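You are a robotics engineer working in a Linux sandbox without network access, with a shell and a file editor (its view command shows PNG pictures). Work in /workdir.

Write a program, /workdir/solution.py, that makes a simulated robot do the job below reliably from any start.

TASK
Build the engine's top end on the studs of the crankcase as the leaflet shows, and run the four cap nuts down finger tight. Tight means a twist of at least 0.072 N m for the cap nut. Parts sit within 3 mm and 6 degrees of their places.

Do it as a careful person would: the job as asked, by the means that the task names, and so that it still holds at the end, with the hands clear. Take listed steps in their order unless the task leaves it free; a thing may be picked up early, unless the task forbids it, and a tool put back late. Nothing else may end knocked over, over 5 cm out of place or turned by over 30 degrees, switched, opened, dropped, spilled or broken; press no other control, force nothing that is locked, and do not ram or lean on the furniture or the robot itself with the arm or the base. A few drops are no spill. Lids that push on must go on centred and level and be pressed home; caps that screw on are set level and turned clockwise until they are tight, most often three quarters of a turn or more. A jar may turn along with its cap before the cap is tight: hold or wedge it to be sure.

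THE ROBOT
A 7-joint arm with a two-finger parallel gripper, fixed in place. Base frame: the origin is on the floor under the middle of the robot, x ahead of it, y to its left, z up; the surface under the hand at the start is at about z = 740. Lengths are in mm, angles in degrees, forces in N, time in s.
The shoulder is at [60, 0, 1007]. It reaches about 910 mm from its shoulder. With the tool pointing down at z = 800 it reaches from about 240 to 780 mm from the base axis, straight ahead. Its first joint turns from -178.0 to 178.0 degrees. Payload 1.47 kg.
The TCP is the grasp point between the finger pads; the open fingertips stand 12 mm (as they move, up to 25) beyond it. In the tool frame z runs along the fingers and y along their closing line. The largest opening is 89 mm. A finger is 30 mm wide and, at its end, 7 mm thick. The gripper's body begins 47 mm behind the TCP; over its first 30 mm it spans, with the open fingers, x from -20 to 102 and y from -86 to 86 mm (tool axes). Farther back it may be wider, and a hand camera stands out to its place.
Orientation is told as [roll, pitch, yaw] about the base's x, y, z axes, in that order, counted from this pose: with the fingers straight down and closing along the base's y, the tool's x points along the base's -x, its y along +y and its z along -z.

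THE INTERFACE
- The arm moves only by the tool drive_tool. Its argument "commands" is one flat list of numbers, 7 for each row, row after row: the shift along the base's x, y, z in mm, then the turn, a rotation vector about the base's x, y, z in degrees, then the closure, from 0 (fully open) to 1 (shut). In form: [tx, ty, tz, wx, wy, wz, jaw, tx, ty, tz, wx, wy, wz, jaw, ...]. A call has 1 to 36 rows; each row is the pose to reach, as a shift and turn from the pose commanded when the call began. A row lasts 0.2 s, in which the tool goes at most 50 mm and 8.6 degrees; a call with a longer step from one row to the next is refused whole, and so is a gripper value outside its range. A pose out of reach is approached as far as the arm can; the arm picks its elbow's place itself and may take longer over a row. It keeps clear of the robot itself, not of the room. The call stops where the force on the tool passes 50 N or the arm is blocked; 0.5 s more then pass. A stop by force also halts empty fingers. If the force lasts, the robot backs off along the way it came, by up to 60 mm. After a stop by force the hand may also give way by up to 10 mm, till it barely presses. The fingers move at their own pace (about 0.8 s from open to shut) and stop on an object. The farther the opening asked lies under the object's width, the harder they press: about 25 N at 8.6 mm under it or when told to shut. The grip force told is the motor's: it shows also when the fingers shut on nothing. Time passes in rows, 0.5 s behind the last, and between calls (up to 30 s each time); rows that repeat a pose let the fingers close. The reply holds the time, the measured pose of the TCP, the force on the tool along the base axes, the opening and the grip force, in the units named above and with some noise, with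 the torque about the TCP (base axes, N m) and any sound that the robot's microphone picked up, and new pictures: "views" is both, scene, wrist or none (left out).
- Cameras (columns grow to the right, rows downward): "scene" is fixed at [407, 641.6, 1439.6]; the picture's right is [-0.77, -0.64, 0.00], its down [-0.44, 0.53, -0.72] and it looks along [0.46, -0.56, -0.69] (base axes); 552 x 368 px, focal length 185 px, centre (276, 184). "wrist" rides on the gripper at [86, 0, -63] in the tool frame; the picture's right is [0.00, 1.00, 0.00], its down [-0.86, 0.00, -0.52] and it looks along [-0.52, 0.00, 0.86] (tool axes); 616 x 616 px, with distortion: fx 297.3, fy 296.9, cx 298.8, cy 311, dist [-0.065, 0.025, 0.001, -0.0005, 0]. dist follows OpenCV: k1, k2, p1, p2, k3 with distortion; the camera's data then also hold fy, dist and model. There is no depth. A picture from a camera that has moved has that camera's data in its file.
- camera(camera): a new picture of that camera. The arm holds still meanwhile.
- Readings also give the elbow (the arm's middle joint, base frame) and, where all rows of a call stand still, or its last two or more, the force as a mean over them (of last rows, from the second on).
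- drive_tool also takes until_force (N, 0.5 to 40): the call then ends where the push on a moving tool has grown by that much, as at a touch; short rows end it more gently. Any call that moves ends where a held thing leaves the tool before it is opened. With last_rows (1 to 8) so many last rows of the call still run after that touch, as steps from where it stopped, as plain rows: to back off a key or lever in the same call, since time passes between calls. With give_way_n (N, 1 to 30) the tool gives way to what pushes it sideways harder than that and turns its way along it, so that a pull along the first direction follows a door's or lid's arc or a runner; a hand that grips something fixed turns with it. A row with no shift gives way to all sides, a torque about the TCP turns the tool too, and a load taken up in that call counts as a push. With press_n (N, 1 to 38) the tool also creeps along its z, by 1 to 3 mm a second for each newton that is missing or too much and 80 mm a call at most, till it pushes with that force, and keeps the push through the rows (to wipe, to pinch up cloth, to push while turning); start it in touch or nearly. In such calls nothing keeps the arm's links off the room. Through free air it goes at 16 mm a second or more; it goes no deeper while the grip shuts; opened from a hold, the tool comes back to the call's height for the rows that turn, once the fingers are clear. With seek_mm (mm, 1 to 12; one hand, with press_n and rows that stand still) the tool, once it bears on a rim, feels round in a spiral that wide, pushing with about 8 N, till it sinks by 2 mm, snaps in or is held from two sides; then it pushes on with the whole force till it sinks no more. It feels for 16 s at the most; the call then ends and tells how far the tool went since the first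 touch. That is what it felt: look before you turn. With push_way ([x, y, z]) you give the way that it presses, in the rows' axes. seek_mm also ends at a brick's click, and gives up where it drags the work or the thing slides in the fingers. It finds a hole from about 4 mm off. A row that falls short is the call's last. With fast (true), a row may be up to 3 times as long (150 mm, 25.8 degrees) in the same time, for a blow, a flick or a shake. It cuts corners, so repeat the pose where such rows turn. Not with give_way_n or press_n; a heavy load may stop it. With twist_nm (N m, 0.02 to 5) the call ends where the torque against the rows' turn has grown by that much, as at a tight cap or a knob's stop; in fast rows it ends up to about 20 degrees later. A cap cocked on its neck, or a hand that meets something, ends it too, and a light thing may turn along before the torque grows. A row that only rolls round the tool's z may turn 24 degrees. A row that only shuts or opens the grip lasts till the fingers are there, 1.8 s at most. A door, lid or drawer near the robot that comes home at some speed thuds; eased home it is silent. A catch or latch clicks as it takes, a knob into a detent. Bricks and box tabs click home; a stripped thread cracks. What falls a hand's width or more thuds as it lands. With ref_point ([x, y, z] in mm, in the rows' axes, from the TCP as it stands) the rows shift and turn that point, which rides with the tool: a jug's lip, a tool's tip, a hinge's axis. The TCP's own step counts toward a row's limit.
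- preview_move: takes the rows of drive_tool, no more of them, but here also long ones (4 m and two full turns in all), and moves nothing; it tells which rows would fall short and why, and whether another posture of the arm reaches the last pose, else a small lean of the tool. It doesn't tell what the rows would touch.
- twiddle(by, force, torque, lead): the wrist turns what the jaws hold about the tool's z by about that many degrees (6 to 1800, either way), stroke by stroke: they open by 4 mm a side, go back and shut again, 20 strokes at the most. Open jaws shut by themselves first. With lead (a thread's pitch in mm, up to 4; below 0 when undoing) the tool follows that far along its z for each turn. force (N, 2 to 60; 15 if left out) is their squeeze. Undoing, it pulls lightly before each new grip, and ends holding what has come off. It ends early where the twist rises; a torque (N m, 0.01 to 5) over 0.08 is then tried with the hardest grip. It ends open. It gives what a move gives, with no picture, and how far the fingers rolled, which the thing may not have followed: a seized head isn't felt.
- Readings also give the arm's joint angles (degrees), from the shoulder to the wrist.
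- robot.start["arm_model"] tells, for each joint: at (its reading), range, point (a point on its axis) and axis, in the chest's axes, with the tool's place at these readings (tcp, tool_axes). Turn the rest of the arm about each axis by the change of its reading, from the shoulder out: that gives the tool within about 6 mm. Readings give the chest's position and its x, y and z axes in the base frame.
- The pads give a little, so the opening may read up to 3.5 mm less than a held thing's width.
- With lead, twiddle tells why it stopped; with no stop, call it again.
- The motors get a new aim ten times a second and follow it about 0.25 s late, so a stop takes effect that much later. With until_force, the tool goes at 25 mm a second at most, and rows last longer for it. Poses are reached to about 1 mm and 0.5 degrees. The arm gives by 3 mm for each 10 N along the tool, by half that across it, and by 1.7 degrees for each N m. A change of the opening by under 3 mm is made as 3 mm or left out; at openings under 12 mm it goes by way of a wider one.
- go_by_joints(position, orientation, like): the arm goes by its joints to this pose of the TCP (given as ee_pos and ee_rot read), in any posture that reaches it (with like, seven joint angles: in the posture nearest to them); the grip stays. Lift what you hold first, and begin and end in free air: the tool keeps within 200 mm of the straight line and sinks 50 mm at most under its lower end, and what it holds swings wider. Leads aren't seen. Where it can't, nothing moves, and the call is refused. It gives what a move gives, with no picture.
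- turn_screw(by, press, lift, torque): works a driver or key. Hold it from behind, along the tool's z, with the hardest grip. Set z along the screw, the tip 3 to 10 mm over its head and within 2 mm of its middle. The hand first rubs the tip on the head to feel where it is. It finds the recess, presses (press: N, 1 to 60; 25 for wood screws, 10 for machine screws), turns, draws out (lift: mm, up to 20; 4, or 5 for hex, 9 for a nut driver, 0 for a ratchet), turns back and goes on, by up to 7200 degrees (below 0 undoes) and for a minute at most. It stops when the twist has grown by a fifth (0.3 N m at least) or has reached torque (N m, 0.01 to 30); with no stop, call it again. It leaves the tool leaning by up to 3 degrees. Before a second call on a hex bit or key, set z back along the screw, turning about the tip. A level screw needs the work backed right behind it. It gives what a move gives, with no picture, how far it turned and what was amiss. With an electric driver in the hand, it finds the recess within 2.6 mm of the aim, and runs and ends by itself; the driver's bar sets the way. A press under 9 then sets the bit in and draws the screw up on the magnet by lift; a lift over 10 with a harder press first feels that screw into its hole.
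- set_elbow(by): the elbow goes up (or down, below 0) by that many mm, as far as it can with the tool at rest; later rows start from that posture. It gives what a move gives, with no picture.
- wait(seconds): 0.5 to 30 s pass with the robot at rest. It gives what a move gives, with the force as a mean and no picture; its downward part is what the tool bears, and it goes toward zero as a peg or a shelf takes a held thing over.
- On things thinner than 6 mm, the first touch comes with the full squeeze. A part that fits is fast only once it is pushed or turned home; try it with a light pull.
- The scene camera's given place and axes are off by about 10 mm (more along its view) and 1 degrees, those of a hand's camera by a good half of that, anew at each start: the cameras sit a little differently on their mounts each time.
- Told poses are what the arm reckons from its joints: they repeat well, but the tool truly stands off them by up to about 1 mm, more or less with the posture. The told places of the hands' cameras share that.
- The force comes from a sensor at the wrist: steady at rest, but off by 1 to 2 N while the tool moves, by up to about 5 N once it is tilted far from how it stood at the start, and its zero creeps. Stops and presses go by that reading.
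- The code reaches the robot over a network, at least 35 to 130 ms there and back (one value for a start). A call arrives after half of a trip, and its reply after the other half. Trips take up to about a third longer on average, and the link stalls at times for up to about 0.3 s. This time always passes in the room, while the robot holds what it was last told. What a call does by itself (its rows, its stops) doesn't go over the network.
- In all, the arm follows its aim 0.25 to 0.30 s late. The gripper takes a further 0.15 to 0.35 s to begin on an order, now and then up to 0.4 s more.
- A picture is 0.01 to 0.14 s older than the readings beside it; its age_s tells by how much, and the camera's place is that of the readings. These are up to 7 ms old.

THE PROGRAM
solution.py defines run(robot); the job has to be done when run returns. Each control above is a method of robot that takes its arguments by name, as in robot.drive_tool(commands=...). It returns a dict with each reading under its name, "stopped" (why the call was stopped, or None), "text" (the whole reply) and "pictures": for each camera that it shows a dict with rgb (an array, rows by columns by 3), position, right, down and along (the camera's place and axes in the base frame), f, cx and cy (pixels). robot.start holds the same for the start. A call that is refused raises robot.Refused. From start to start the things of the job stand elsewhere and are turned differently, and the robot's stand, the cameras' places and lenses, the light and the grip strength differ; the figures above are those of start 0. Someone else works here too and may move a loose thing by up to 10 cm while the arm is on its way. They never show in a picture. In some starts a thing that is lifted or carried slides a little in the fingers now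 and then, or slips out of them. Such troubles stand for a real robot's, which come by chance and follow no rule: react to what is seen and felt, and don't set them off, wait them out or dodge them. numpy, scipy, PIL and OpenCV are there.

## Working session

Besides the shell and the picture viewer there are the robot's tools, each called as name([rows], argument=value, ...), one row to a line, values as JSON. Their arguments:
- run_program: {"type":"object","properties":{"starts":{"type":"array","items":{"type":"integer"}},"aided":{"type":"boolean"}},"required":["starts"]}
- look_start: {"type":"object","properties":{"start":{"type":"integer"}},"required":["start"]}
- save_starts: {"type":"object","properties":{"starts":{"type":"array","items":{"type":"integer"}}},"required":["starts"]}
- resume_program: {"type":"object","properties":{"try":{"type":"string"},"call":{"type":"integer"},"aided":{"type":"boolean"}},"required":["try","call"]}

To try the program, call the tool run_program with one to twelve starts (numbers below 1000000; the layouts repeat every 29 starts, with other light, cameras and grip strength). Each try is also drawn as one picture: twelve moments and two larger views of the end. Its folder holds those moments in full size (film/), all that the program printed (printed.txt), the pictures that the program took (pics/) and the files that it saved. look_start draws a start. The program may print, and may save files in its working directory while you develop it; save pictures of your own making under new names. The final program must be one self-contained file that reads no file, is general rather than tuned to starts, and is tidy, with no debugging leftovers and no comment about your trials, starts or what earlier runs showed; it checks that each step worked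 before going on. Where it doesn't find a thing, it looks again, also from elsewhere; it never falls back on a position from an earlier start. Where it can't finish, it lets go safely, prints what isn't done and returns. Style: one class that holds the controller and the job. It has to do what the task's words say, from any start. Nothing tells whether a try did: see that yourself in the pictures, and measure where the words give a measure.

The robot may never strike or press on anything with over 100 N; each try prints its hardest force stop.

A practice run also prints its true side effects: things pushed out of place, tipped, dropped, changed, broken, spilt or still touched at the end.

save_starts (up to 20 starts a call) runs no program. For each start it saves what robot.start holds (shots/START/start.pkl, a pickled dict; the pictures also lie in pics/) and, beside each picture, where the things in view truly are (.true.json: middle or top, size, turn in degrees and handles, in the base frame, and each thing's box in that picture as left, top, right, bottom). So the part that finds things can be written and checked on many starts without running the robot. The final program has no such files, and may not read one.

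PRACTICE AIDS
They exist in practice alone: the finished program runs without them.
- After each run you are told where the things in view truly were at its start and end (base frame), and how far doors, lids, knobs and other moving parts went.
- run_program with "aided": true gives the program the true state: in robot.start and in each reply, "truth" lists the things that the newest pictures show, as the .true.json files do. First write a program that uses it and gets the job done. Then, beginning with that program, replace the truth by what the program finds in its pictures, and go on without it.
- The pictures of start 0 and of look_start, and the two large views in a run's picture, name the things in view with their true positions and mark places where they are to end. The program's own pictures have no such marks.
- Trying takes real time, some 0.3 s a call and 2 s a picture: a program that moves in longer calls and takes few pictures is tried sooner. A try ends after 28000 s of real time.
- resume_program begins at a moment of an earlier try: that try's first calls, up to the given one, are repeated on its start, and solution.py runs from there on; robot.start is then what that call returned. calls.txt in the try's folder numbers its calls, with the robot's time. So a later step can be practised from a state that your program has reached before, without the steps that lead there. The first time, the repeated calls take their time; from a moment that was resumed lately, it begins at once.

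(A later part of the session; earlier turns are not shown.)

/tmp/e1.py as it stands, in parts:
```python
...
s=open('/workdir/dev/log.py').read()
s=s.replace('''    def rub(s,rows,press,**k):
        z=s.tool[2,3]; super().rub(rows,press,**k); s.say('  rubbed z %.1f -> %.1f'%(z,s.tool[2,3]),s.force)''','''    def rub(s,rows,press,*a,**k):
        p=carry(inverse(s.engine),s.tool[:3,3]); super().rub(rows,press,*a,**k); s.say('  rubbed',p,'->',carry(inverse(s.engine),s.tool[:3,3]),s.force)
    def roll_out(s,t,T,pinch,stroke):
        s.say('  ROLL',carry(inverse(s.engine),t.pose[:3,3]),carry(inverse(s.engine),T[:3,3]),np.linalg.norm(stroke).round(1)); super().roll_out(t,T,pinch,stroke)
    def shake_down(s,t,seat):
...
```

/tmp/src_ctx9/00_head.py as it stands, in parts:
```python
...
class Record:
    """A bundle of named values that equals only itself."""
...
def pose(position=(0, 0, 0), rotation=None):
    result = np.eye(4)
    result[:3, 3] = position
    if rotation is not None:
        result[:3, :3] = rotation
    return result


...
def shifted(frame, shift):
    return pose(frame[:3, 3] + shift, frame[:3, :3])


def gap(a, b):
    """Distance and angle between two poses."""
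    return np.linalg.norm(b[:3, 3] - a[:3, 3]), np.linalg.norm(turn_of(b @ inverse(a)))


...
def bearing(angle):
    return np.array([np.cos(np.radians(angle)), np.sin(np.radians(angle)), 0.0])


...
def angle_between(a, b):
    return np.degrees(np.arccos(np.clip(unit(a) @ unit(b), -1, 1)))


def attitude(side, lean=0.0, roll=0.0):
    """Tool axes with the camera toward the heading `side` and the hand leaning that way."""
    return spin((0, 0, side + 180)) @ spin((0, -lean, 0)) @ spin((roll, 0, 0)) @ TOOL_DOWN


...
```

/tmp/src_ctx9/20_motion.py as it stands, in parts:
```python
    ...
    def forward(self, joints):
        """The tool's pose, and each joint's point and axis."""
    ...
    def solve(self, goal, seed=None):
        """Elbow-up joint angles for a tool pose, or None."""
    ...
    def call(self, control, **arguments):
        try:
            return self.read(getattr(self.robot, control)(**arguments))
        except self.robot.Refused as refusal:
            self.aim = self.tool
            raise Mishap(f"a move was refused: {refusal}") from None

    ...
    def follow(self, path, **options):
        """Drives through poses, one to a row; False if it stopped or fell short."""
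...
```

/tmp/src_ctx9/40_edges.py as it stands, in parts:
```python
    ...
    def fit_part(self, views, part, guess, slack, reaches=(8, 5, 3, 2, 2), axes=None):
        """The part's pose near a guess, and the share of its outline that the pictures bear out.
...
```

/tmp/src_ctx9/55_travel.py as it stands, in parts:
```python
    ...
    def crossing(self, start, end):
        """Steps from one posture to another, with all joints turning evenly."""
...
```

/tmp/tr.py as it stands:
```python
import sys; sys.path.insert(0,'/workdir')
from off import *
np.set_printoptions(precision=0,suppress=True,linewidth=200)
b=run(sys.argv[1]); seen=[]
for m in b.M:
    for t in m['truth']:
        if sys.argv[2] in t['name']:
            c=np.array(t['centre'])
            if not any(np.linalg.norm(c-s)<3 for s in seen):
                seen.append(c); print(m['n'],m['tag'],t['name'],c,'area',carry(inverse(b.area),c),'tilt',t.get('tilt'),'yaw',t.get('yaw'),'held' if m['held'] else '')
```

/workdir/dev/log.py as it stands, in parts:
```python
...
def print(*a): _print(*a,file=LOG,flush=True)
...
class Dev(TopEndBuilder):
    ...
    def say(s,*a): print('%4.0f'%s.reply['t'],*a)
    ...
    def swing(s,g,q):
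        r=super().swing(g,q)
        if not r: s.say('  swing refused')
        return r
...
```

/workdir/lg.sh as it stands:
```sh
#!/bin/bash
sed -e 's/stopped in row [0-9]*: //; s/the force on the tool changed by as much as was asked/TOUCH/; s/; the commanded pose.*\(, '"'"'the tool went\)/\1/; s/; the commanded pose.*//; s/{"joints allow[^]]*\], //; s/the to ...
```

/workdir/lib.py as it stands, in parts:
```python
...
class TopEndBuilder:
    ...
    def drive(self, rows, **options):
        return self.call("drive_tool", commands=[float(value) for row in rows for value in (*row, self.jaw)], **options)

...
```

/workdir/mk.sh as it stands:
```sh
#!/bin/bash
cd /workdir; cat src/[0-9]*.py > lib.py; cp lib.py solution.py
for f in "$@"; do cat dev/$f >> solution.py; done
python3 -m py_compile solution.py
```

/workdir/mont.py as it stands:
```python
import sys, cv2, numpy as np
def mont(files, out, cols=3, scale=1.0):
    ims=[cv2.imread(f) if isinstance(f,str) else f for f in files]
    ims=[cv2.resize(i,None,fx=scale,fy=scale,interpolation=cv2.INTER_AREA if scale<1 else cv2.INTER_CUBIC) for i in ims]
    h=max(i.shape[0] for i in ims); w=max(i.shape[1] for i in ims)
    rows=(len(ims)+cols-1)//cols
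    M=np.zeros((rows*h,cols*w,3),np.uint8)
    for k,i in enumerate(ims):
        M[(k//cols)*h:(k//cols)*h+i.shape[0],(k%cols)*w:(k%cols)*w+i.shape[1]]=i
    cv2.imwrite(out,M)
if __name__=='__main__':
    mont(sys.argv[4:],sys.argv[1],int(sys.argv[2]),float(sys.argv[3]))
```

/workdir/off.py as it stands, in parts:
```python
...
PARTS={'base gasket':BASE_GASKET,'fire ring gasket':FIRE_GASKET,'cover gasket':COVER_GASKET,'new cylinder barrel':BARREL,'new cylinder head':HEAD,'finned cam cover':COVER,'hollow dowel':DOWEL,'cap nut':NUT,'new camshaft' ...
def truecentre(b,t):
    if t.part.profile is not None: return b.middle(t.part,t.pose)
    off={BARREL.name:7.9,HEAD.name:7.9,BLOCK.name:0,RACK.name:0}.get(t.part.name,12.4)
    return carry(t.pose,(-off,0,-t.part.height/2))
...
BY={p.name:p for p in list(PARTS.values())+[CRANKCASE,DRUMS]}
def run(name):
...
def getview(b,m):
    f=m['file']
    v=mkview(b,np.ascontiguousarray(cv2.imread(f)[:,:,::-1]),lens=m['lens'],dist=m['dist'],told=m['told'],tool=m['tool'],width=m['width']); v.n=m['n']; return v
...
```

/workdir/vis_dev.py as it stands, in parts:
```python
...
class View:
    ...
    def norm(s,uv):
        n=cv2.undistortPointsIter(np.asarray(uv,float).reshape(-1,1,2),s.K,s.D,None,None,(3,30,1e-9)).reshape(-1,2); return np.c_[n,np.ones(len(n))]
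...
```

View /workdir/v/a.png

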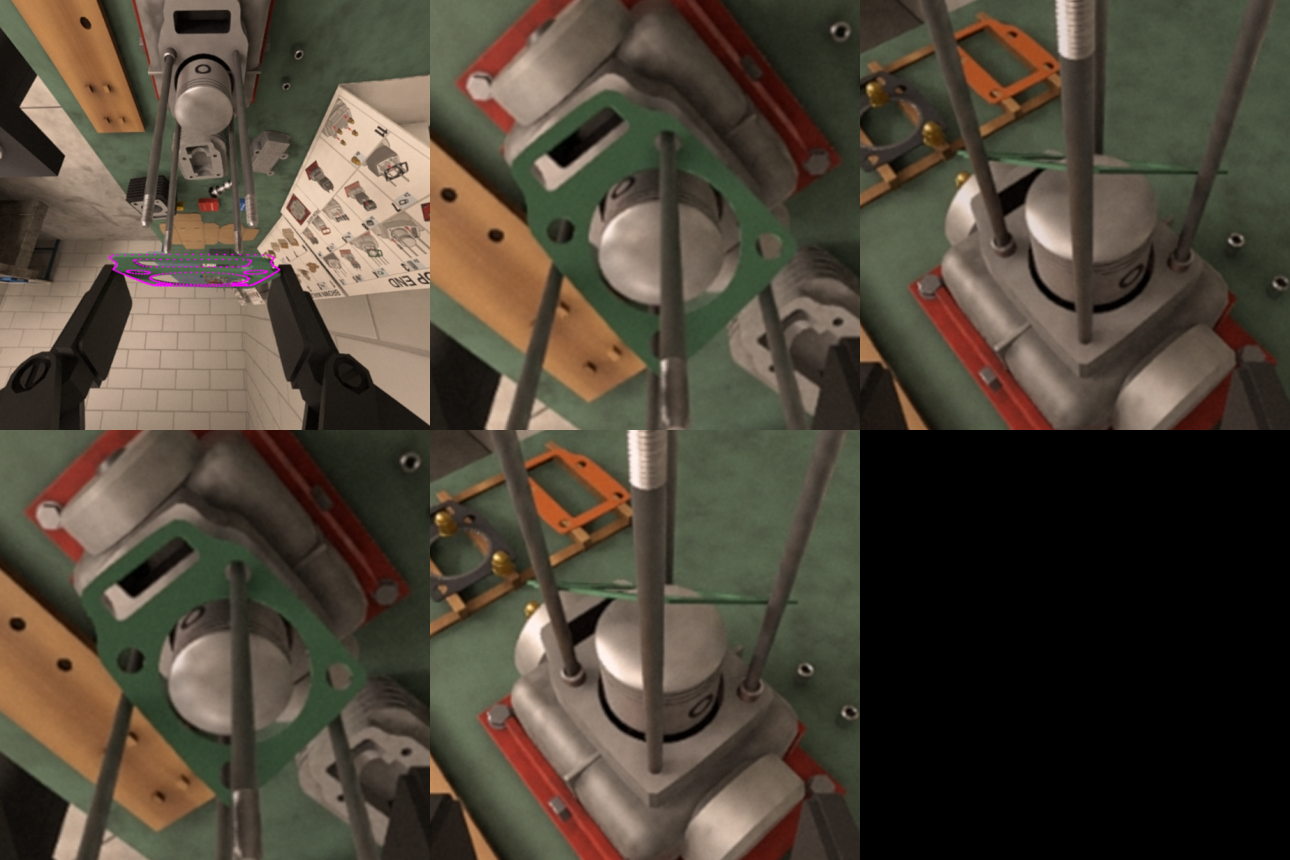

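```bash
cd /workdir && cat > /tmp/b6.py <<'EOF'
import sys; sys.path.insert(0,'/workdir')
from off import *
np.set_printoptions(precision=1,suppress=True,linewidth=200)
INV={v:k for k,v in PARTS.items()}
for d in sys.argv[1:]:
    b=run(d); s=''
    for m in b.M:
        if m['tag']=='inspect' and m['held'] and BY[m['held'][0]].profile is None:
            part=BY[m['held'][0]]; g=m['held'][1]; v=getview(b,m); T=m['tool']
            q=[t for t in m['truth'] if t['name']==INV[part]]
            if not q: continue
            q=q[0]
            def err(F): return np.linalg.norm((truecentre(b,Record(part=part,pose=F))-q['centre'])[:2])
            F0,s0=b.fit_part([v],part,T@g,(.4,.3,.4,.4,.7,.4),(2,2),T); fits=[]
            for start in [np.zeros(3)] + [6 * bearing(angle)[[0, 2, 1]] for angle in range(0, 360, 60)]:
                F,sh=b.fit_part([v],part,T@shifted(g,start),(3,1,3,3,5,4),(10,6,4,2,2),T); fits.append((sh-.06*start.any(),F))
            sh,F=max(fits,key=first); a=90-angle_between(v.eye[:3,3]-(T@g)[:3,3],(T@g)[:3,2])
            if part.tint or gap(F,T@g)[0]>2 or err(T@g)>2: s+=' | %s a%.0f %.2f>%.2f d%.1f e%.1f>%.1f t%d'%(part.name[0]+part.name[-1],a,s0,sh,gap(F,T@g)[0],err(T@g),err(F),q['tilt'])
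    print(d,s,flush=True)
EOF
L=$(ls runs | grep -E "^0(39|40|41|42)_" | while read d; do [ -f runs/$d/ground.pk ] && echo $d; done); A=$(echo "$L" | awk 'NR%2'); B=$(echo "$L" | awk 'NR%2==0'); (python3 /tmp/b6.py $A > /tmp/o1 2>&1 & python3 /tmp/b6.py $B > /tmp/o2 2>&1; wait); cat /tmp/o1 /tmp/o2 | grep "|" | cut -c1-250; grep -h "seek_mm" runs/04[012]*/moves.txt | grep -E "^[0-9]+ drive" | sed -e "s/.*'push_way': \[0, 0, -1\]}//; s/ q .*//" | awk '$(NF-1)>14 || $(NF-1)<9' | cut -c1-120
```

```text
041_start59  | bt a9 0.56>0.61 d0.6 e0.4>0.1 t1 | ft a84 0.90>0.91 d0.7 e0.8>0.6 t2 | ct a44 0.84>0.84 d0.5 e0.4>0.7 t0
041_start65  | bt a7 0.38>0.60 d1.1 e1.0>1.1 t2 | ft a7 0.44>0.49 d3.0 e1.8>1.1 t2 | ct a37 0.48>0.77 d0.9 e1.8>1.3 t3
041_start71  | bt a10 0.76>0.80 d1.2 e0.5>0.7 t1 | ft a83 0.89>0.91 d0.4 e0.4>0.1 t1 | ct a41 0.53>0.72 d0.8 e0.1>0.7 t3
041_start74  | bt a9 0.74>0.78 d1.2 e0.7>1.7 t1 | ft a84 0.85>0.86 d0.3 e0.3>0.6 t0 | ct a40 0.67>0.73 d0.2 e0.7>0.9 t2
041_start77  | bt a83 0.71>0.77 d0.9 e0.9>0.5 t2
042_start105  | bt a5 0.49>0.57 d1.5 e0.4>1.2 t2 | bl a44 0.31>0.43 d1.4 e9.9>9.5 t12 | ft a88 0.87>0.87 d0.6 e0.6>0.6 t1 | ct a39 0.68>0.93 d0.9 e0.3>0.5 t1
042_start87  | bt a10 0.50>0.65 d1.2 e0.3>0.9 t1 | ft a10 0.45>0.55 d2.1 e0.3>1.3 t2 | ct a41 0.73>0.73 d0.4 e0.7>0.8 t0
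042_start89  | bt a7 0.50>0.61 d8.1 e0.5>8.2 t1 | bl a36 0.29>0.98 d2.9 e0.6>0.6 t1 | ft a38 0.40>0.76 d1.2 e0.5>1.4 t3 | ct a73 0.35>0.89 d2.5 e1.4>0.4 t2 | cr a38 0.25>0.39 d5.8 e0.3>2.4 t5
042_start91  | bt a6 0.57>0.59 d1.3 e0.4>1.2 t0 | ft a84 0.85>0.87 d0.8 e0.8>0.4 t2 | ct a40 0.62>0.72 d1.0 e0.4>0.5 t2
042_start95  | bt a9 0.81>0.83 d1.0 e0.2>0.8 t1 | ft a84 0.85>0.84 d0.4 e0.3>0.6 t1 | ct a40 0.58>0.74 d0.8 e0.7>0.3 t1
041_start64  | bt a8 0.49>0.54 d2.0 e0.8>1.3 t2 | ft a84 0.84>0.85 d0.6 e0.4>0.3 t0 | hd a34 0.33>0.75 d4.0 e0.9>0.8 t1 | ct a42 0.95>0.93 d0.5 e0.4>0.8 t0
041_start67  | bt a9 0.54>0.76 d0.5 e0.3>0.2 t1 | ft a39 0.54>0.78 d1.0 e0.1>0.3 t1 | ct a39 0.82>0.82 d0.1 e0.8>0.8 t1
041_start70  | bt a13 0.43>0.79 d2.5 e1.5>1.2 t3 | ft a9 0.45>0.55 d1.6 e1.8>0.8 t1 | ct a48 0.67>0.84 d1.4 e1.1>1.5 t2
041_start73  | bt a7 0.41>0.54 d1.7 e0.2>1.7 t2
041_start76  | bt a9 0.76>0.77 d1.2 e0.3>1.1 t1 | bl a48 0.33>0.87 d4.3 e6.5>0.9 t9
042_start102  | bt a8 0.84>0.85 d0.3 e0.6>0.6 t0 | ft a85 0.85>0.85 d0.6 e0.3>0.3 t0 | ct a42 0.44>0.86 d1.3 e0.7>0.2 t3
042_start106  | bt a83 0.73>0.82 d1.8 e0.0>0.4 t2
042_start88  | bt a9 0.75>0.68 d0.2 e0.9>0.9 t1 | ft a84 0.90>0.92 d0.4 e0.3>0.6 t2 | ct a43 0.62>0.80 d1.3 e0.4>0.5 t2
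042_start90  | bt a7 0.41>0.50 d5.2 e0.7>5.2 t2
042_start92  | bt a83 0.84>0.84 d0.8 e1.0>1.0 t0 | ft a11 0.54>0.66 d3.2 e0.0>2.7 t1 | ct a75 0.80>0.87 d1.2 e0.6>0.9 t0
042_start98  | bt a9 0.36>0.54 d1.8 e1.3>1.8 t3 | ft a6 0.48>0.72 d4.3 e1.7>2.8 t2 | ct a43 0.68>0.86 d0.5 e0.6>0.7 t3
 t 1055.5 [525.9, -321.7, 988.9] [0.2, -17.9, 179.2] F [0.48, 0.15, 6.22] w 15.9 28.1
 t 727.5 [633.0, 71.5, 1000.3] [2.0, 5.4, 135.2] F [0.07, -0.13, -2.07] w 25.5 23.8
 t 324.9 [253.1, 496.7, 930.7] [-1.9, -34.5, -43.9] F [-2.76, 1.91, 1.52] w 73.9 18.0
 t 515.6 [292.9, 505.5, 984.8] [0.8, -0.1, 135.0] F [-3.76, -2.57, -5.69] w 25.5 27.7
 t 938.3 [286.9, 508.1, 965.6] [0.3, -0.6, 134.7] F [-0.62, -0.97, -0.08] w 26.9 28.2
 t 1130.1 [269.3, 480.7, 1001.9] [-0.2, -5.3, 135.2] F [-1.77, -1.35, 5.02] w 44.0 27.7
 t 513.9 [532.1, 178.9, 985.2] [-10.0, -38.0, -86.8] F [0.44, 0.13, 5.67] w 70.8 0.1
```

```bash
cd /workdir && ./lg.sh runs/042_start105/log.txt | awk '/== barrel/{f=1} /== dowel/{f=0} f' | cut -c1-140; echo; ./lg.sh runs/042_start89/log.txt | awk '/== base gasket/{f=1} /== cover gasket/{f=0} f' | grep -v -E "fitted|confirm|held w|locate" | cut -c1-125
```

```text
 658 == barrel #313 real 796
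 676   locate barrel [333, -131, 77] r758 moved 0.4 e [ 0.3 -0.9 -0.7] tilt 0/0 yaw 0.1
 676   take barrel lean -10 roll 0 open 37 cost 5.1 seat 
 699   held w26.2
 706   inspect [0. 0. 0.] [0. 0. 0.] e [ 9.9 -0.4 -7.1] tilt 12/0 yaw -1.1
      #343 drive z1081.0 F[0.2, 0.3, -4.3] w25.5 TOUCH
      #344 drive z1000.3 F[0.4, 0.0, -6.7] w25.5 None 'went': [0.4, 1.9, -80.8]}
      #345 drive z965.0 F[2.7, 0.4, -11.2] w25.5 TOUCH
      #346 drive z966.0 F[0.3, 0.4, -6.5] w25.5 TOUCH
 734   lowered to -0.1 [ 0.3 -0.1 -6.6]
 746   fitted 0.91 [0.  0.6 0.5] tilt 0.2
 746   examined True e [0.  0.1 0. ] tilt 0/0 yaw 0.0

 266 == base gasket #121 real 443
 275   take base gasket lean 36 roll 0 open 84 cost 3.2 seat 
 307   inspect [ 2.4  0.6 -3.4] [-1.  -0.4  1.1] e [ 3.6 -1.   1. ] tilt 1/2 yaw 0.3
      #150 drive z1010.5 F[-0.6, -0.9, 0.6] w73.9 TOUCH
      #151 drive z930.7 F[-2.9, 2.3, 1.2] w73.9 None {"joints allow a turn about the tool's z of": [230.0, -130.0]}
 325   lowered to -16.2 [-2.8  1.9  1.5]
 342   examined False e [ 1.3 -1.9  7.5] tilt 8/0 yaw 0.2
the base gasket has stuck over its seat; trying again
 342   pressing z 865.1 lean 55
      #173 drive z872.3 F[-0.8, 0.2, 1.6] w65.2 TOUCH
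 372   rubbed [11.1  0.5 32.3] -> [11.5  0.4 28.5] [0.6 0.9 3.9]
      #175 drive z868.5 F[-0.3, 0.7, 2.9] w65.5 TOUCH
 381   rubbed [11.5  0.5 28.5] -> [12.2  1.2 29.3] [-0.1  2.5  3.5]
      #177 drive z869.2 F[1.1, 0.8, 2.0] w63.6 TOUCH
 389   rubbed [12.3  1.1 29.2] -> [12.2  1.1 29.3] [0.5 2.3 3.2]
 409   examined False e [-0.8 -1.2  6.5] tilt 7/0 yaw -1.8
the base gasket has stuck over its seat; trying again
 409   pressing z 865.1 lean 55
      #197 drive z873.6 F[0.2, -1.7, 1.5] w65.2 TOUCH
 436   rubbed [-11.3   0.2  33.6] -> [-11.4  -0.   26.7] [ 0.4 -1.7  1. ]
      #199 drive z865.9 F[-1.7, -1.1, 5.3] w65.2 TOUCH
 444   rubbed [-11.5   0.1  25.9] -> [-11.2  -0.3  25.7] [ 0.4 -1.2  1.8]
      #201 drive z865.7 F[0.3, -1.6, 1.5] w65.2 TOUCH
 461   examined True e [ 0.6 -1.2  0.5] tilt 0/0 yaw 0.2
 461 == barrel #211 real 608
 473   take barrel lean -0 roll 0 open 37 cost 3.6 seat 
 496   inspect [-0.   1.4  2.5] [0.7 0.1 0.1] e [0.4 0.5 0.5] tilt 1/1 yaw 0.2
      #239 drive z1065.2 F[-2.1, -1.2, -6.2] w25.5 TOUCH
      #240 drive z984.8 F[-4.2, -2.2, -6.1] w25.5 None {"joints allow a turn about the tool's z of": [60.0, -320.0]}
      #241 drive z978.1 F[-3.9, -2.9, -5.1] w25.5 TOUCH
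      #242 drive z970.4 F[-3.4, -4.4, -5.9] w25.5 TOUCH
      #243 drive z970.1 F[-3.7, -4.7, -5.5] w25.5 TOUCH
 519   lowered to +21.9 [-3.7 -4.7 -5.5]
 533   examined True e [-1.1 -1.2  0. ] tilt 0/0 yaw 0.2
 533 == dowel #254 real 669
 548   take dowel lean -0 roll 0 open 23 cost 0.7 seat 
 579   inspect [0. 0. 0.] [0. 0. 0.] e [ 0.3 -0.4  2. ] tilt 0/0
 588   lowered to -0.2 [-0.6 -0.3  0.9]
 600   examined True e [-0.3 -1.2  0. ] tilt 1/0
 600 == dowel #294 real 728
 609   take dowel lean -0 roll 0 open 23 cost 1.1 seat 
 642   inspect [0. 0. 0.] [0. 0. 0.] e [0.2 0.4 0.5] tilt 1/0
      #325 drive z1002.9 F[-0.8, -0.6, 1.1] w10.1 TOUCH
      #326 drive z947.6 F[-6.5, -3.4, 8.3] w10.1 None 'went': [-0.3, -2.0, 0.0]}
 672   lowered to -3.8 [-0.6 -1.1  6.5]
 685   examined True e [-0.7 -1.1  0. ] tilt 1/0
 685 == fire ring gasket #335 real 808
 696   take fire ring gasket lean -0 roll -0 open 84 cost 8.1 seat 
 724   inspect [0. 0. 0.] [0. 0. 0.] e [-0.3 -0.4  1.1] tilt 3/0 yaw 0.0
 734   lowered to +0.2 [-0.7 -0.4  1. ]
 745   examined False e [-0.1 -0.5  4.2] tilt 6/0 yaw -0.8
the fire ring gasket has stuck over its seat; trying again
 745   pressing z 930.6 lean 55
      #384 drive z930.8 F[-1.1, -0.2, 2.2] w64.7 TOUCH
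 776   examined True e [-0.8 -1.2  0.2] tilt 0/0 yaw 0.2
 776 == head #392 real 885
 786   take head lean -0 roll 0 open 38 cost 0.6 seat 
      #412 drive z1020.8 F[-0.9, -0.5, 1.0] w0.0 the held thing left the tool
the head has left the fingers; trying again
 854 stock bk0.85 rk0.64 hd0.94 cr0.92 ct0.91 ct0.67 ct0.88 ct0.88 ct0.86 ct0.86
 878   take head lean -0 roll -0 open 38 cost 0.6 seat 
 909   inspect [ 0.3  1.4 -0.2] [ 0.6 -0.1  0. ] e [-0.8  0.7  0.6] tilt 0/1 yaw 0.2
      #466 drive z1041.2 F[-0.9, -1.9, -5.6] w26.9 TOUCH
      #467 drive z965.6 F[1.9, 0.2, 1.6] w26.9 None 'went': [-0.9, -1.2, -0.1]}
 938   lowered to -0.2 [-0.6 -1.  -0.1]
 951   examined True e [-0.4 -1.9  0.5] tilt 0/0 yaw 0.2
 951 == camshaft #476 real 1154
 960   take camshaft lean 0 roll -2 open 89 cost 0.5 seat 
 989   inspect [-3.9 -0.6  0.7] [ 1.   0.6 -1.1] e [0.6 2.9 2.7] tilt 2/91 yaw -1.0
 998   lowered to +0.3 [-0.9 -0.2  1.4]
1010   examined True e [-1.  -1.9  1. ] tilt 23/90 yaw 0.2
```

```bash
cd /workdir && cat > /tmp/b7.py <<'EOF'
import re,glob,numpy as np
np.set_printoptions(precision=1,suppress=True,linewidth=200,sign=' ')
v=lambda s: np.array(s.split(),float)
for d in sorted(glob.glob('/workdir/runs/04[12]_*')):
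    cur=None; E=[]; F={}; last=None; seeks=0
    for l in open(d+'/log.txt'):
        if m:=re.search(r'== ([a-z ]+) #',l): cur=m[1]
        if m:=re.search(r'fitted ([\d.]+) \[(.*?)\]',l): last=v(m[2])
        if m:=re.search(r'examined True true-est \[(.*?)\]',l):
            if cur in('dowel','cap nut','barrel','head'): E.append(v(m[1]))
            if cur in('barrel','head','cover','base gasket','fire ring gasket'): F[cur]=last[:2]
        if 'the tool went' in l or re.search(r"drive z.* None \{",l): seeks+=1
    print(d[-8:],'true',np.mean(E,0)[:2],'seeks',seeks,' '.join('%s%s'%(k[0]+k[-1],x) for k,x in F.items()))
EOF
python3 /tmp/b7.py; grep -E "cal|engine" runs/042_start89/log.txt runs/042_start92/log.txt| head;  ./lg.sh runs/042_start89/log.txt | awk '/== cover #/{f=1} f' | grep -v -E "fitted|held w|inspect" | cut -c1-125 | head -70
```

```text
_start59 true [ 0.   0.2] seeks 0 bt[ 0.1  0.2] bl[ 0.3  0.2] ft[ 0.5  0.2] hd[ 0.3 -0. ] cr[ 0.7  0.3]
_start64 true [-0.8 -0.1] seeks 1 bt[-0.1 -0.1] bl[-0.1 -0.3] ft[ 0.1 -0.7] hd[ 0.   0.1] cr[-0.8 -0.2]
_start65 true [ 1.  0.] seeks 0 bt[-0.2  0.1] bl[-0.3  0. ] ft[-0.4 -0.1] hd[ 0.2  0.2] cr[ 0.   0.4]
_start67 true [-0.5  0.1] seeks 0 bt[-0.2  0.2] bl[ 0.3 -0.2] ft[ 0.5 -0.1] hd[-0.2  0.1] cr[ 0.4 -0.5]
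_start69 true [-0.7  0.1] seeks 0 
_start70 true [ 1.2  0.6] seeks 0 bt[ 0.8 -0. ] bl[-0.2  0.5] ft[ 0.8  0.2] hd[ 0.5  0.3] cr[ 0.3  0.4]
_start71 true [-0.1 -0.3] seeks 0 bt[-0.3  0.1] bl[ 0.1 -0.8] ft[-0.1 -0.9] hd[ 0.  -0.3] cr[-0.4  0.5]
_start73 true [-0.3 -0.1] seeks 0 bt[-0.2  0.3] bl[ 0.3  0. ]
_start74 true [-0.2 -0.1] seeks 0 bt[-0.2  0.2] bl[ 0.1 -0.5] ft[ 0.5 -0.6] hd[-0.2  0.1] cr[ 0.6  0.2]
_start76 true [-0.3 -0.2] seeks 0 bt[ 0.1 -0.1] bl[ 0.3 -0.1]
_start77 true [ 0.1  0.1] seeks 0 bt[-0.2 -0.1]
start102 true [ 0.2 -0. ] seeks 0 bt[ 0.1 -0.2] bl[ 0.2  0.5] ft[-0.  0.] hd[ 0.2 -0.2] cr[ 0.3  0.7]
start105 true [ 0.3 -0.1] seeks 1 bt[ 0.2  0.2] bl[ 0.   0.6] ft[-0.   0.7] hd[ 0.1 -0.1] cr[ 0.4  0. ]
start106 true [ 0.7 -0. ] seeks 0 bt[ 0.7 -0. ] bl[ 0.6 -0.1]
_start87 true [ 0.3  0. ] seeks 0 bt[ 0.2 -0. ] bl[-0.2 -0.3] ft[ 0.4  0. ] hd[-0.2  0.4] cr[-0.3  0.5]
_start88 true [-0.5  0.2] seeks 0 bt[ 0.3  0.2] bl[ 0.2  0.5] ft[ 0.1  0.3] hd[ 0.5  0.1] cr[ 0.5  0.7]
_start89 true [-0.2 -0.9] seeks 5 bt[ 0.6 -0.4] bl[-0.3 -0.7] ft[ 0.1 -0.8] hd[-0.  -1.2] cr[-0.3 -0.6]
_start90 true [ 0.   0.1] seeks 1 bt[-0.1 -0.1]
_start91 true [-0.1  0.2] seeks 0 bt[ 0.2 -0.2] bl[-0.3  0.3] ft[ 0.5 -0. ] hd[ 0.6  0.5] cr[ 0.2  0.4]
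_start92 true [-0.2  0.1] seeks 0 bt[-0.   0.2] bl[ 0.1  0.1] ft[-0.3  0.4] hd[-0.2  0.5] cr[-0.1 -0.7]
_start95 true [ 0.1  0.2] seeks 0 bt[-0.3 -0.3] bl[ 0.4  0.3] ft[ 0.7 -0.1] hd[ 0.1  0.6] cr[-0.3  0.6]
_start98 true [ 1.2  0.5] seeks 0 bt[ 0.2  0.1] bl[ 0.4  0.5] ft[ 0.5  0.5] hd[-0.1  0.4] cr[-0.7 -0. ]
runs/042_start89/log.txt:  87 cal 3536
runs/042_start89/log.txt:  87 engine [269.2 481.5 840. ] -45.19
runs/042_start92/log.txt:  87 cal 2702
runs/042_start92/log.txt: 174 cal 14700
runs/042_start92/log.txt: 174 engine [479.9 399.8 840. ] -90.01
1082 == cover #553 real 1263
1092   locate cover [176, 109, 24] r602 moved 1.2 e [-0.7 -0.2  0.2] tilt 0/0 yaw 0.4
1092   take cover lean -0 roll 0 open 58 cost 0.6 seat 
1104   confirm 0.87 [-0.1 -0.3  0.8] e [-0.7 -0.2  0.2] tilt 0/0 yaw 0.4
      #581 drive z1016.8 F[-1.7, 0.1, -1.0] w44.0 TOUCH
      #582 drive z1001.9 F[-1.2, -0.7, 0.4] w44.0 it sank and bears again, or is held from two sides, 'went': [2.4, -2.2, -12
      #584 drive z1001.5 F[-1.3, -0.7, 1.7] w44.0 TOUCH
1132   lowered to +10.6 [-1.3 -0.7  1.7]
1144   examined True e [-0.1 -0.5  0. ] tilt 0/0 yaw 0.2
1144 == cap nut #593 real 1337
1162   locate cap nut [309, -169, -1] r353 moved 1.4 e [-0.3 -0.2  1. ] tilt 0/0
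1162   take cap nut lean -0 roll 0 open 26 cost 0.0 seat 
1173   confirm 0.92 [ 0.2 -0.2  1. ] e [-0.3 -0.2  1. ] tilt 0/0
      #618 drive z1072.7 F[-0.7, -1.1, 1.1] w0.0 the held thing left the tool
the cap nut has left the fingers; trying again
1243 stock bk0.89 rk0.70 ct0.88 ct0.87 ct0.80 ct0.75
1272   locate cap nut [-327, -133, 0] r614 moved 0.6 e [ 0.4 -0.5 -0.2] tilt 0/0
1272   take cap nut lean -0 roll 0 open 26 cost 8.2 PARK 
1287   confirm 0.86 [-0.2  1.   0. ] e [ 0.4 -0.5 -0.2] tilt 0/0
1312   parked cap nut [-116, -140, 13] r455
1324   locate cap nut [-117, -139, 12] r456 moved 1.0 e [ 0.6 -1.4 -0.8] tilt 0/0
1324   take cap nut lean -0 roll 0 open 26 cost 0.0 seat 
1335   confirm 0.89 [ 1.2 -0.5  0.2] e [ 0.6 -1.4 -0.8] tilt 0/0
      #698 drive z1020.0 F[-0.9, -0.4, 1.7] w13.7 TOUCH
      #707 twidd z1014.6 F[-1.1, -0.3, 1.3] w19.3 the twist at the wrist rose to the torque asked for {'fingers rolled': 27.0
1521   tight at +1.7
1534   examined True e [ 0.4 -0.5  0.2] tilt 0/0
1534 == cap nut #717 real 1801
1551   locate cap nut [-123, -27, 0] r551 moved 0.4 e [ 0.3 -1.5  0.2] tilt 0/0
1551   take cap nut lean 12 roll 0 open 26 cost 8.4 PARK 
1563   confirm 0.95 [0.2 0.2 0. ] e [ 0.3 -1.5  0.2] tilt 0/0
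1592   parked cap nut [196, -88, 0] r406
1602   locate cap nut [197, -87, 0] r407 moved 1.3 e [-0.3 -0.7  0.2] tilt 0/0
1602   take cap nut lean -0 roll 0 open 26 cost 0.0 seat 
1615   confirm 0.93 [-1.2 -1.5 -0.5] e [-0.3 -0.7  0.2] tilt 0/0
      #775 drive z1019.1 F[-0.9, -0.9, 1.2] w12.0 TOUCH
      #784 twidd z1014.6 F[-1.1, -0.7, 1.8] w19.3 the twist at the wrist rose to the torque asked for {'fingers rolled': 1.0,
1806   tight at +1.7
1818   examined True e [ 0.  -0.4  0.2] tilt 0/0
1818 == cap nut #793 real 2170
1831   locate cap nut [285, -89, 7] r421 moved 1.9 e [-0.  -0.3 -0.2] tilt 100/98
1831   take cap nut lean -0 roll 0 open 29 cost 11.5 PARK 
1843   confirm 0.91 [-1.  -0.2  0.2] e [-0.  -0.3 -0.2] tilt 100/98
the arm fell short of its way; trying again
1927 stock bk0.95 rk0.77 ct0.83
the arm fell short of its way; trying again
the arm fell short of its way; trying again
2029 stock bk0.95 rk0.67 ct0.80 ct0.66
the arm fell short of its way; trying again
2104 stock bk0.89 rk0.74 ct0.82
the arm fell short of its way; trying again
      #947 drive z1034.4 F[-1.0, -1.2, 1.5] w0.0 the held thing left the tool
the cap nut has left the fingers; trying again
2202 stock bk0.95 rk0.70 ct0.86 ct0.81
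2227   locate cap nut [-319, 136, -1] r798 moved 2.0 e [1.6 0.6 0.8] tilt 0/0
2227   take cap nut lean 36 roll 0 open 26 cost 12.6 PARK 
2248   confirm 0.58 [ 7.  20.5 -1.5] e [1.6 0.6 0.8] tilt 0/0
the cap nut has been moved; trying again
2300 stock bk0.88 rk0.79 ct0.88 ct0.78
2324   locate cap nut [-319, 136, 0] r798 moved 1.4 e [1.6 0.2 0. ] tilt 0/0
2324   take cap nut lean -30 roll 0 open 26 cost 12.3 PARK 
2338   confirm 0.83 [0.5 0.2 0.8] e [1.6 0.2 0. ] tilt 0/0
2373   parked cap nut [208, 64, 0] r559
2384   locate cap nut [207, 63, 0] r558 moved 1.5 e [-0.1 -0.8 -0.2] tilt 0/0
2384   take cap nut lean -0 roll 0 open 26 cost 0.0 seat 
2399   confirm 0.00 [0. 0. 0.] e [-33.2 -51.1  -0.2] tilt 0/0
the cap nut has been moved; trying again
2461 stock bk0.94 rk0.64 ct0.87 ct0.85
2479   locate cap nut [171, 15, -1] r509 moved 0.8 e [-0.5 -1.1  0.5] tilt 0/0
2479   take cap nut lean -0 roll 0 open 26 cost 0.0 seat 
```

```bash
cd /workdir && awk '/^[0-9]+ (drive|go_by|twid)/' runs/042_start89/moves.txt | awk '{for(i=1;i<=NF;i++) if($i=="t"){t=$(i+1);break}} t>1850 && t<1885' | sed -e "s/drive_tool/dt/; s/{'position.*like'/GBJ/; s/ F \[.*\] w / w /" | cut -c1-230; ./lg.sh runs/042_start92/log.txt | grep -v -E "held w" | grep -B7 -A3 -E "camshaft is not|stuck" | cut -c1-125 | head -50
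```

```text
811 dt 4 {} t 1851.1 [408.6, 222.5, 817.0] [0.1, 0.2, 105.9] w 16.8 27.9 q [22.7, 4.3, 9.8, 139.7, -1.6, 36.3, 107.9]
812 dt 3 {} t 1852.3 [408.5, 222.6, 892.2] [0.2, 0.2, 105.9] w 16.8 27.6 q [22.5, -4.9, 10.0, 135.4, 0.9, 49.6, 106.1]
813 dt 4 {} t 1853.9 [408.3, 221.9, 991.9] [0.2, 0.2, 105.8] w 16.8 28.1 q [22.1, -11.7, 9.8, 125.0, 1.9, 66.7, 105.1]
814 dt 22 {} t 1858.9 [226.3, 378.4, 969.6] [59.3, 22.9, -95.5] w 16.8 28.0 q [49.9, -16.4, 41.1, 145.7, -64.1, 59.1, 60.9]
815 dt 8 {} t 1862.2 [68.7, 439.5, 983.7] [77.9, 0.1, -45.1] w 16.8 28.1 q [121.7, -12.0, -5.4, 152.0, -97.1, 69.8, 49.3]
816 dt 3 {} t 1863.9 [69.6, 439.8, 934.4] [78.1, -0.1, -44.9] w 16.8 27.5 q [143.4, -3.6, -27.0, 152.2, -100.6, 71.6, 58.4]
817 dt 1 {} t 1864.7 [68.5, 439.6, 934.3] [78.1, -0.1, -44.9] w 16.8 28.5 q [143.5, -3.5, -26.9, 152.1, -100.4, 71.7, 58.4]
818 dt 1 {} t 1865.5 [68.6, 439.6, 934.2] [78.1, -0.1, -44.9] w 16.8 28.4 q [143.5, -3.5, -26.9, 152.1, -100.5, 71.7, 58.4]
819 dt 1 {} t 1866.4 [69.5, 439.8, 934.3] [77.7, 0.3, -45.4] w 16.8 27.5 q [143.4, -3.6, -26.9, 151.9, -99.9, 71.5, 58.4]
820 dt 1 {} t 1867.2 [69.5, 439.7, 931.3] [77.7, 0.2, -45.4] w 16.8 27.8 q [143.3, -2.9, -26.9, 151.9, -100.0, 71.3, 59.0]
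821 dt 5 {'until_force': 20} t 1868.8 [69.5, 439.6, 942.5] [77.7, 0.3, -45.4] w 16.8 27.8 q [143.0, -5.2, -26.5, 152.0, -99.8, 71.9, 56.8]
822 dt 1 {} t 1869.8 [68.9, 440.0, 957.9] [78.0, -0.1, -44.8] w 16.8 28.0 q [147.9, -8.9, -31.0, 152.4, -100.3, 73.6, 53.5]
823 dt 2 {} t 1870.8 [69.0, 440.2, 932.5] [78.1, -0.1, -44.9] w 16.8 27.9 q [147.3, -3.2, -30.8, 152.1, -100.7, 71.7, 58.7]
824 dt 1 {} t 1871.7 [69.1, 440.1, 934.3] [78.1, -0.1, -44.9] w 16.8 27.5 q [147.2, -3.7, -30.7, 152.1, -100.6, 71.9, 58.3]
825 dt 1 {} t 1872.5 [69.0, 440.0, 931.4] [78.1, -0.1, -44.9] w 16.8 28.0 q [147.2, -3.0, -30.7, 152.1, -100.7, 71.6, 58.9]
826 dt 1 {} t 1873.3 [69.0, 440.1, 934.4] [77.7, 0.2, -44.9] w 16.8 28.1 q [147.0, -4.0, -30.6, 152.2, -100.6, 71.5, 58.4]
827 dt 1 {} t 1874.1 [69.1, 439.9, 931.3] [77.8, 0.2, -44.9] w 16.8 27.7 q [146.9, -3.3, -30.6, 152.1, -100.7, 71.3, 59.0]
828 dt 4 {} t 1875.7 [69.4, 439.1, 1031.0] [77.8, 0.3, -44.8] w 16.8 27.6 q [146.3, -22.2, -27.7, 151.3, -97.9, 77.5, 39.6]
829 dt 18 {} t 1880.3 [61.0, 665.7, 1012.8] [0.1, 1.2, -106.9] w 16.8 28.3 q [96.0, 44.8, -13.1, 45.4, 8.8, 89.3, 13.6]
830 dt 1 {'views': 'wrist'} t 1881.1 [61.2, 665.8, 1012.8] [0.2, 1.2, -106.9] w 16.8 27.9 q [95.9, 45.0, -13.2, 45.2, 8.8, 89.4, 13.6]
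831 dt 1 {} t 1882.2 [61.0, 665.5, 1038.0] [0.2, 1.2, -107.0] w 16.8 27.7 q [94.0, 50.0, -12.4, 32.0, 9.0, 97.5, 14.3]
 429   confirm 0.73 [ 0.3  0.2 -0.2] e [-0.9 -0.3  0.5] tilt 0/2
 446   inspect [0. 0. 0.] [0. 0. 0.] e [ 0.2 -0.6  1.1] tilt 2/0
 457   lowered to -0.9 [ 0.1 -0.6 -0.5]
 470   fitted 1.09 [ 0.  0. -1.] tilt 0.0
 470   examined True e [-0.2  0.1  0. ] tilt 1/0
 470 == base gasket #212 real 604
 486   locate base gasket [-243, -151, 13] r696 moved 0.1 e [ 0.  -0.4  0.5] tilt 0/0 yaw 0.4
the camshaft is not where it was seen; trying again
 579 stock bk0.96 rk0.71 bl0.99 hd0.97 cr0.95 bt0.80 ft0.85 ct0.94 ct0.67 ct0.90 ct0.81 ct0.77 ct0.60 dl0.59 dl0.54
 621   locate base gasket [-242, -151, 13] r695 moved 0.6 e [-0.2 -0.3  0.7] tilt 0/0 yaw 0.5
 632   locate camshaft [-222, -156, 18] r675 moved 2.4 e [ 0.3 -0.6  1.6] tilt 31/84 yaw -0.4
--
1124   locate fire ring gasket [-236, -40, 13] r740 moved 0.3 e [ 0.2 -0.1  0.6] tilt 0/0 yaw 0.6
1124   take fire ring gasket lean 39 roll -0 open 23 cost 22.2 seat 
1139   confirm 0.88 [ 0.6 -0.1  0.2] e [ 0.2 -0.1  0.6] tilt 0/0 yaw 0.6
1155   inspect [ 1.8 -0.3 -2.7] [ 0.8 -0.5  1.4] e [-0.3  2.7  0.3] tilt 1/0 yaw 1.7
1161   lowered to +0.0 [-2.2  0.  -0.3]
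1177   fitted 0.86 [2.1 1.7 8.6] tilt 7.6
1177   examined False e [2.2 2.1 7.2] tilt 8/0 yaw 0.0
the fire ring gasket has stuck over its seat; trying again
1177   pressing z 930.6 lean 55
      #592 drive z938.3 F[0.6, -0.4, 0.3] w65.1 TOUCH
1203   rubbed [11.3  0.5 98.3] -> [11.   0.4 97.9] [ 0.1 -0.9  3.9]
      #594 drive z938.1 F[0.6, -0.6, 1.1] w65.1 TOUCH
1212   rubbed [11.   0.4 98.1] -> [11.5  0.2 95.7] [ 0.  -0.3  3.3]
      #596 drive z935.8 F[0.7, -0.1, 1.0] w65.1 TOUCH
1220   rubbed [11.6  0.3 95.8] -> [11.2  0.1 95.6] [ 0.3 -1.   4.5]
1239   fitted 0.84 [ 0.4 -1.1  4.5] tilt 5.1
1239   examined False e [ 0.2 -0.9  4.2] tilt 5/0 yaw -1.0
the fire ring gasket has stuck over its seat; trying again
1239   pressing z 931.1 lean 50
      #618 drive z937.3 F[0.5, -0.6, 0.6] w65.1 TOUCH
1270   rubbed [18.   0.5 97.3] -> [17.6  0.3 96.9] [ 0.3 -0.4  4.4]
```

```bash
cd /workdir && ./lg.sh runs/042_start102/log.txt | awk '$1>=745 && $1<=1000 || /trying/' | grep -v -E "held w|inspect|fitted" | cut -c1-125 | head -30; python3 /tmp/tr.py 042_start102 "hollow"; head -5 runs/042_start92/log.txt | cut -c1-200
```

```text
the cover gasket can't be got at; trying again
no dowel is in sight; trying again
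 745 stock bk0.96 rk0.81 hd0.97 cr0.94 ft0.91 ct0.95 ct0.61 ct0.91 ct0.89 ct0.89 ct0.72 dl0.41
 787   locate dowel [-214, 122, 0] r656 moved 2.0 e [139.2 -89.3   8.1] tilt 0/1
the dowel can't be got at; trying again
 834 stock bk0.87 rk0.76 hd0.98 cr0.92 ft0.88 ct0.94 ct0.60 ct0.89 ct0.88 ct0.88 ct0.72 dl0.43
 872   locate dowel [-71, 40, 8] r537 moved 1.0 e [ 0.  -0.1  0.4] tilt 0/1
 872   ROLL [-73.7  45.6 -92.4] [-96.8  51.8 -60.3] 12.0
 896   rubbed [-91.7  52.4 -60.2] -> [-90.5  63.7 -60. ] [-2.7  1.7  1. ]
 909   locate dowel [-72, 46, 8] r543 moved 3.5 e [0.7 0.1 0.1] tilt 0/1
 909   ROLL [-74.3  51.  -92.1] [-97.4  57.2 -60.1] 9.8
 931   rubbed [-90.5  56.9 -60. ] -> [-90.2  66.4 -60.1] [-2.9  1.9  0.7]
 945   locate dowel [-72, 51, 8] r548 moved 3.3 e [0.5 0.7 0.3] tilt 0/1
 945   take dowel lean 12 roll -10 open 15 cost 24.5 PARK TUCKED
 963   confirm 0.87 [-0.2  0.3  0.1] e [0.5 0.7 0.3] tilt 0/1
the cap nut has been moved; trying again
1 survey hollow dowel [514. 519. 748.] area [-58. 196.   8.] tilt 0 yaw -35.0 
1 survey hollow dowel [438. 222. 748.] area [112. -59.   8.] tilt 0 yaw -110.0 
1 survey hollow dowel [254. 388. 748.] area [-135.  -85.    8.] tilt 0 yaw -173.0 
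3 survey hollow dowel [390. 424. 756.] area [-71.  40.  16.] tilt 0 yaw 95.0 
134 inspect hollow dowel [ 450.  339. 1024.] area [ 33.  28. 284.] tilt 1 yaw 22.0 held
149 sits hollow dowel [449. 339. 840.] area [ 32.  27. 100.] tilt 4 yaw 56.0 
181 inspect hollow dowel [ 371.  341. 1024.] area [-22. -29. 284.] tilt 0 yaw 115.0 held
194 sits hollow dowel [371. 340. 840.] area [-21. -30. 100.] tilt 1 yaw 109.0 
361 sits hollow dowel [449. 339. 905.] area [ 32.  27. 165.] tilt 2 yaw -32.0 
439 locate hollow dowel [394. 428. 756.] area [-71.  46.  16.] tilt 0 yaw 32.0 
457 locate hollow dowel [398. 432. 756.] area [-71.  52.  16.] tilt 0 yaw -19.0 
496 locate hollow dowel [457.  31. 748.] area [ 266. -173.    8.] tilt 0 yaw 91.0 
530 sits hollow dowel [371. 340. 905.] area [-21. -30. 165.] tilt 2 yaw -75.0 
  87 cal 2702
the crankcase's deck is not made out; trying again
 174 cal 14700
 174 stock bk0.99 rk0.76 bl0.98 hd0.97 cr0.95 bt0.88 ft0.92 ct0.95 ct0.62 ct0.90 ct0.86 ct0.86 ct0.78 dl0.80 dl0.72 dl0.69 dl0.66
 174 engine [479.9 399.8 840. ] -90.01
```

```bash
cd /workdir && cat > dev/x.py <<'EOF'
def run(robot):
    cv2.setNumThreads(1); b=Dev(robot); print(b.arm.limits)
    try:
        for P,a0,a1 in (((450,0,1050),(0,0),(170,0)),((300,100,1030),(100,-20),(-100,-30)),((640,-200,1030),(-150,-20),(90,-40)),((250,-200,1040),(140,-20),(-60,20))):
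            A=pose(P,attitude(*a0)); B=pose(P,attitude(*a1)); qa,qb=b.solve(A),b.solve(B)
            b.swing(A,qa); way=b.crossing(Record(tool=b.aim,joints=b.joints),Record(tool=B,joints=qb)); b.follow([w.tool for w in way[1:]])
            print('plan',qb); b.say('got ',b.joints,b.reply['elbow'],b.forward(qb)[1][3])
            for by in (200,):
                r=b.call('set_elbow',by=by); b.say('elbow',b.joints,b.reply['elbow'],gap(b.tool,B),r['stopped'],[l for l in r['text'].split('\n') if 'elbow' in l])
    except Exception: print(traceback.format_exc())
EOF
./mk.sh log.py x.py
```

```text
(no output)
```

run_program(starts=[0], aided=true)

```text
start 0: the program ran to its end; ended at 21 s after 8 calls; force stops 0; side effects: none; picture: runs/043_start0/film.png
truly, at the start (base frame, mm): new cylinder barrel middle [326.0, -33.0, 778.0], turned -77.0 degrees; new cylinder head middle [500.0, -31.0, 766.0], turned -102.0 degrees; finned cam cover middle [627.0, -59.0, 752.0], turned -102.0 degrees; base gasket middle [302.0, 451.0, 753.0], turned -91.0 degrees; fire ring gasket middle [414.0, 450.0, 753.0], turned -91.0 degrees; cover gasket middle [526.0, 448.0, 753.0], turned -91.0 degrees; hollow dowel middle [635.0, 160.0, 748.0], turned -62.0 degrees; hollow dowel middle [591.0, 335.0, 748.0], turned -40.0 degrees; hollow dowel middle [613.0, 268.0, 748.0], turned 28.0 degrees; hollow dowel middle [267.0, 281.0, 748.0], turned 21.0 degrees; new camshaft middle [493.0, 78.0, 755.0], turned -14.0 degrees; cap nut middle [609.0, 471.0, 748.0], turned 132.0 degrees; cap nut middle [591.0, 211.0, 748.0], turned 117.0 degrees; cap nut middle [586.0, 77.0, 748.0], turned 155.0 degrees; spark plug box middle [365.0, -225.0, 750.0], turned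 -6.0 degrees; piston ring box middle [480.0, -225.0, 748.0], turned -86.0 degrees
truly, at the end (base frame, mm): new cylinder barrel middle [326.0, -33.0, 778.0], turned -77.0 degrees; new cylinder head middle [500.0, -31.0, 766.0], turned -102.0 degrees; finned cam cover middle [627.0, -59.0, 752.0], turned -102.0 degrees; base gasket middle [302.0, 451.0, 753.0], turned -91.0 degrees; fire ring gasket middle [414.0, 450.0, 753.0], turned -91.0 degrees; cover gasket middle [526.0, 448.0, 753.0], turned -91.0 degrees; hollow dowel middle [635.0, 160.0, 748.0], turned -62.0 degrees; hollow dowel middle [267.0, 281.0, 748.0], turned 21.0 degrees; new camshaft middle [493.0, 78.0, 755.0], turned -14.0 degrees; cap nut middle [470.0, 316.0, 748.0], turned -78.0 degrees; cap nut middle [586.0, 77.0, 748.0], turned 155.0 degrees; dowel block middle [330.0, 207.0, 749.0], turned -90.0 degrees; spark plug box middle [365.0, -225.0, 750.0], turned -6.0 degrees
```

```bash
cd /workdir && cat runs/043_start0/log.txt | cut -c1-250
```

```text
[[-175.  175.]
 [-116.  118.]
 [-175.  175.]
 [  -3.  181.]
 [-175.  175.]
 [ -95.  178.]
 [-175.  175.]]
plan [  -0.   -17.3   -0.   121.     0.    76.3 -170. ]
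  10 got  [  21.5  -18.4  -18.3  120.9   -6.    76.7 -164.5] [23.8, -32.0, 1301.0] [  22.9   -0.1 1302.3]
  10 elbow [  21.4  -18.4  -18.2  120.9   -6.    76.7 -164.4] [23.8, -32.0, 1301.0] (np.float64(0.14142135623732557), np.float64(0.28284264067556564)) None ['elbow: [23.8, -32.0, 1301.0]']
plan [ 40.8 -25.2  -0.  131.3 -18.5  97.6 142.3]
  20 got  [-14.5 -37.9  43.1 132.4  -1.5  92.5 118.6] [-76.2, 72.0, 1261.9] [   1.5  -50.7 1294.4]
  21 elbow [ 10.3 -28.5  24.9 132.1 -11.   94.2 131.4] [-40.0, 4.0, 1287.0] (np.float64(0.2449489742783619), np.float64(0.2828426406755742)) None ['elbow: [-40.0, 4.0, 1287.0]']
Traceback (most recent call last):
  File "solution.py", line 2188, in run
    b.swing(A,qa); way=b.crossing(Record(tool=b.aim,joints=b.joints),Record(tool=B,joints=qb)); b.follow([w.tool for w in way[1:]])
    ~~~~~~~^^^^^^
  File "solution.py", line 2150, in swing
    r=super().swing(g,q)
  File "solution.py", line 446, in swing
    self.call("go_by_joints", position=goal[:3, 3].tolist(), orientation=angles.tolist(), like=joints.tolist())
                                                                                               ^^^^^^^^^^^^^
AttributeError: 'NoneType' object has no attribute 'tolist'
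```

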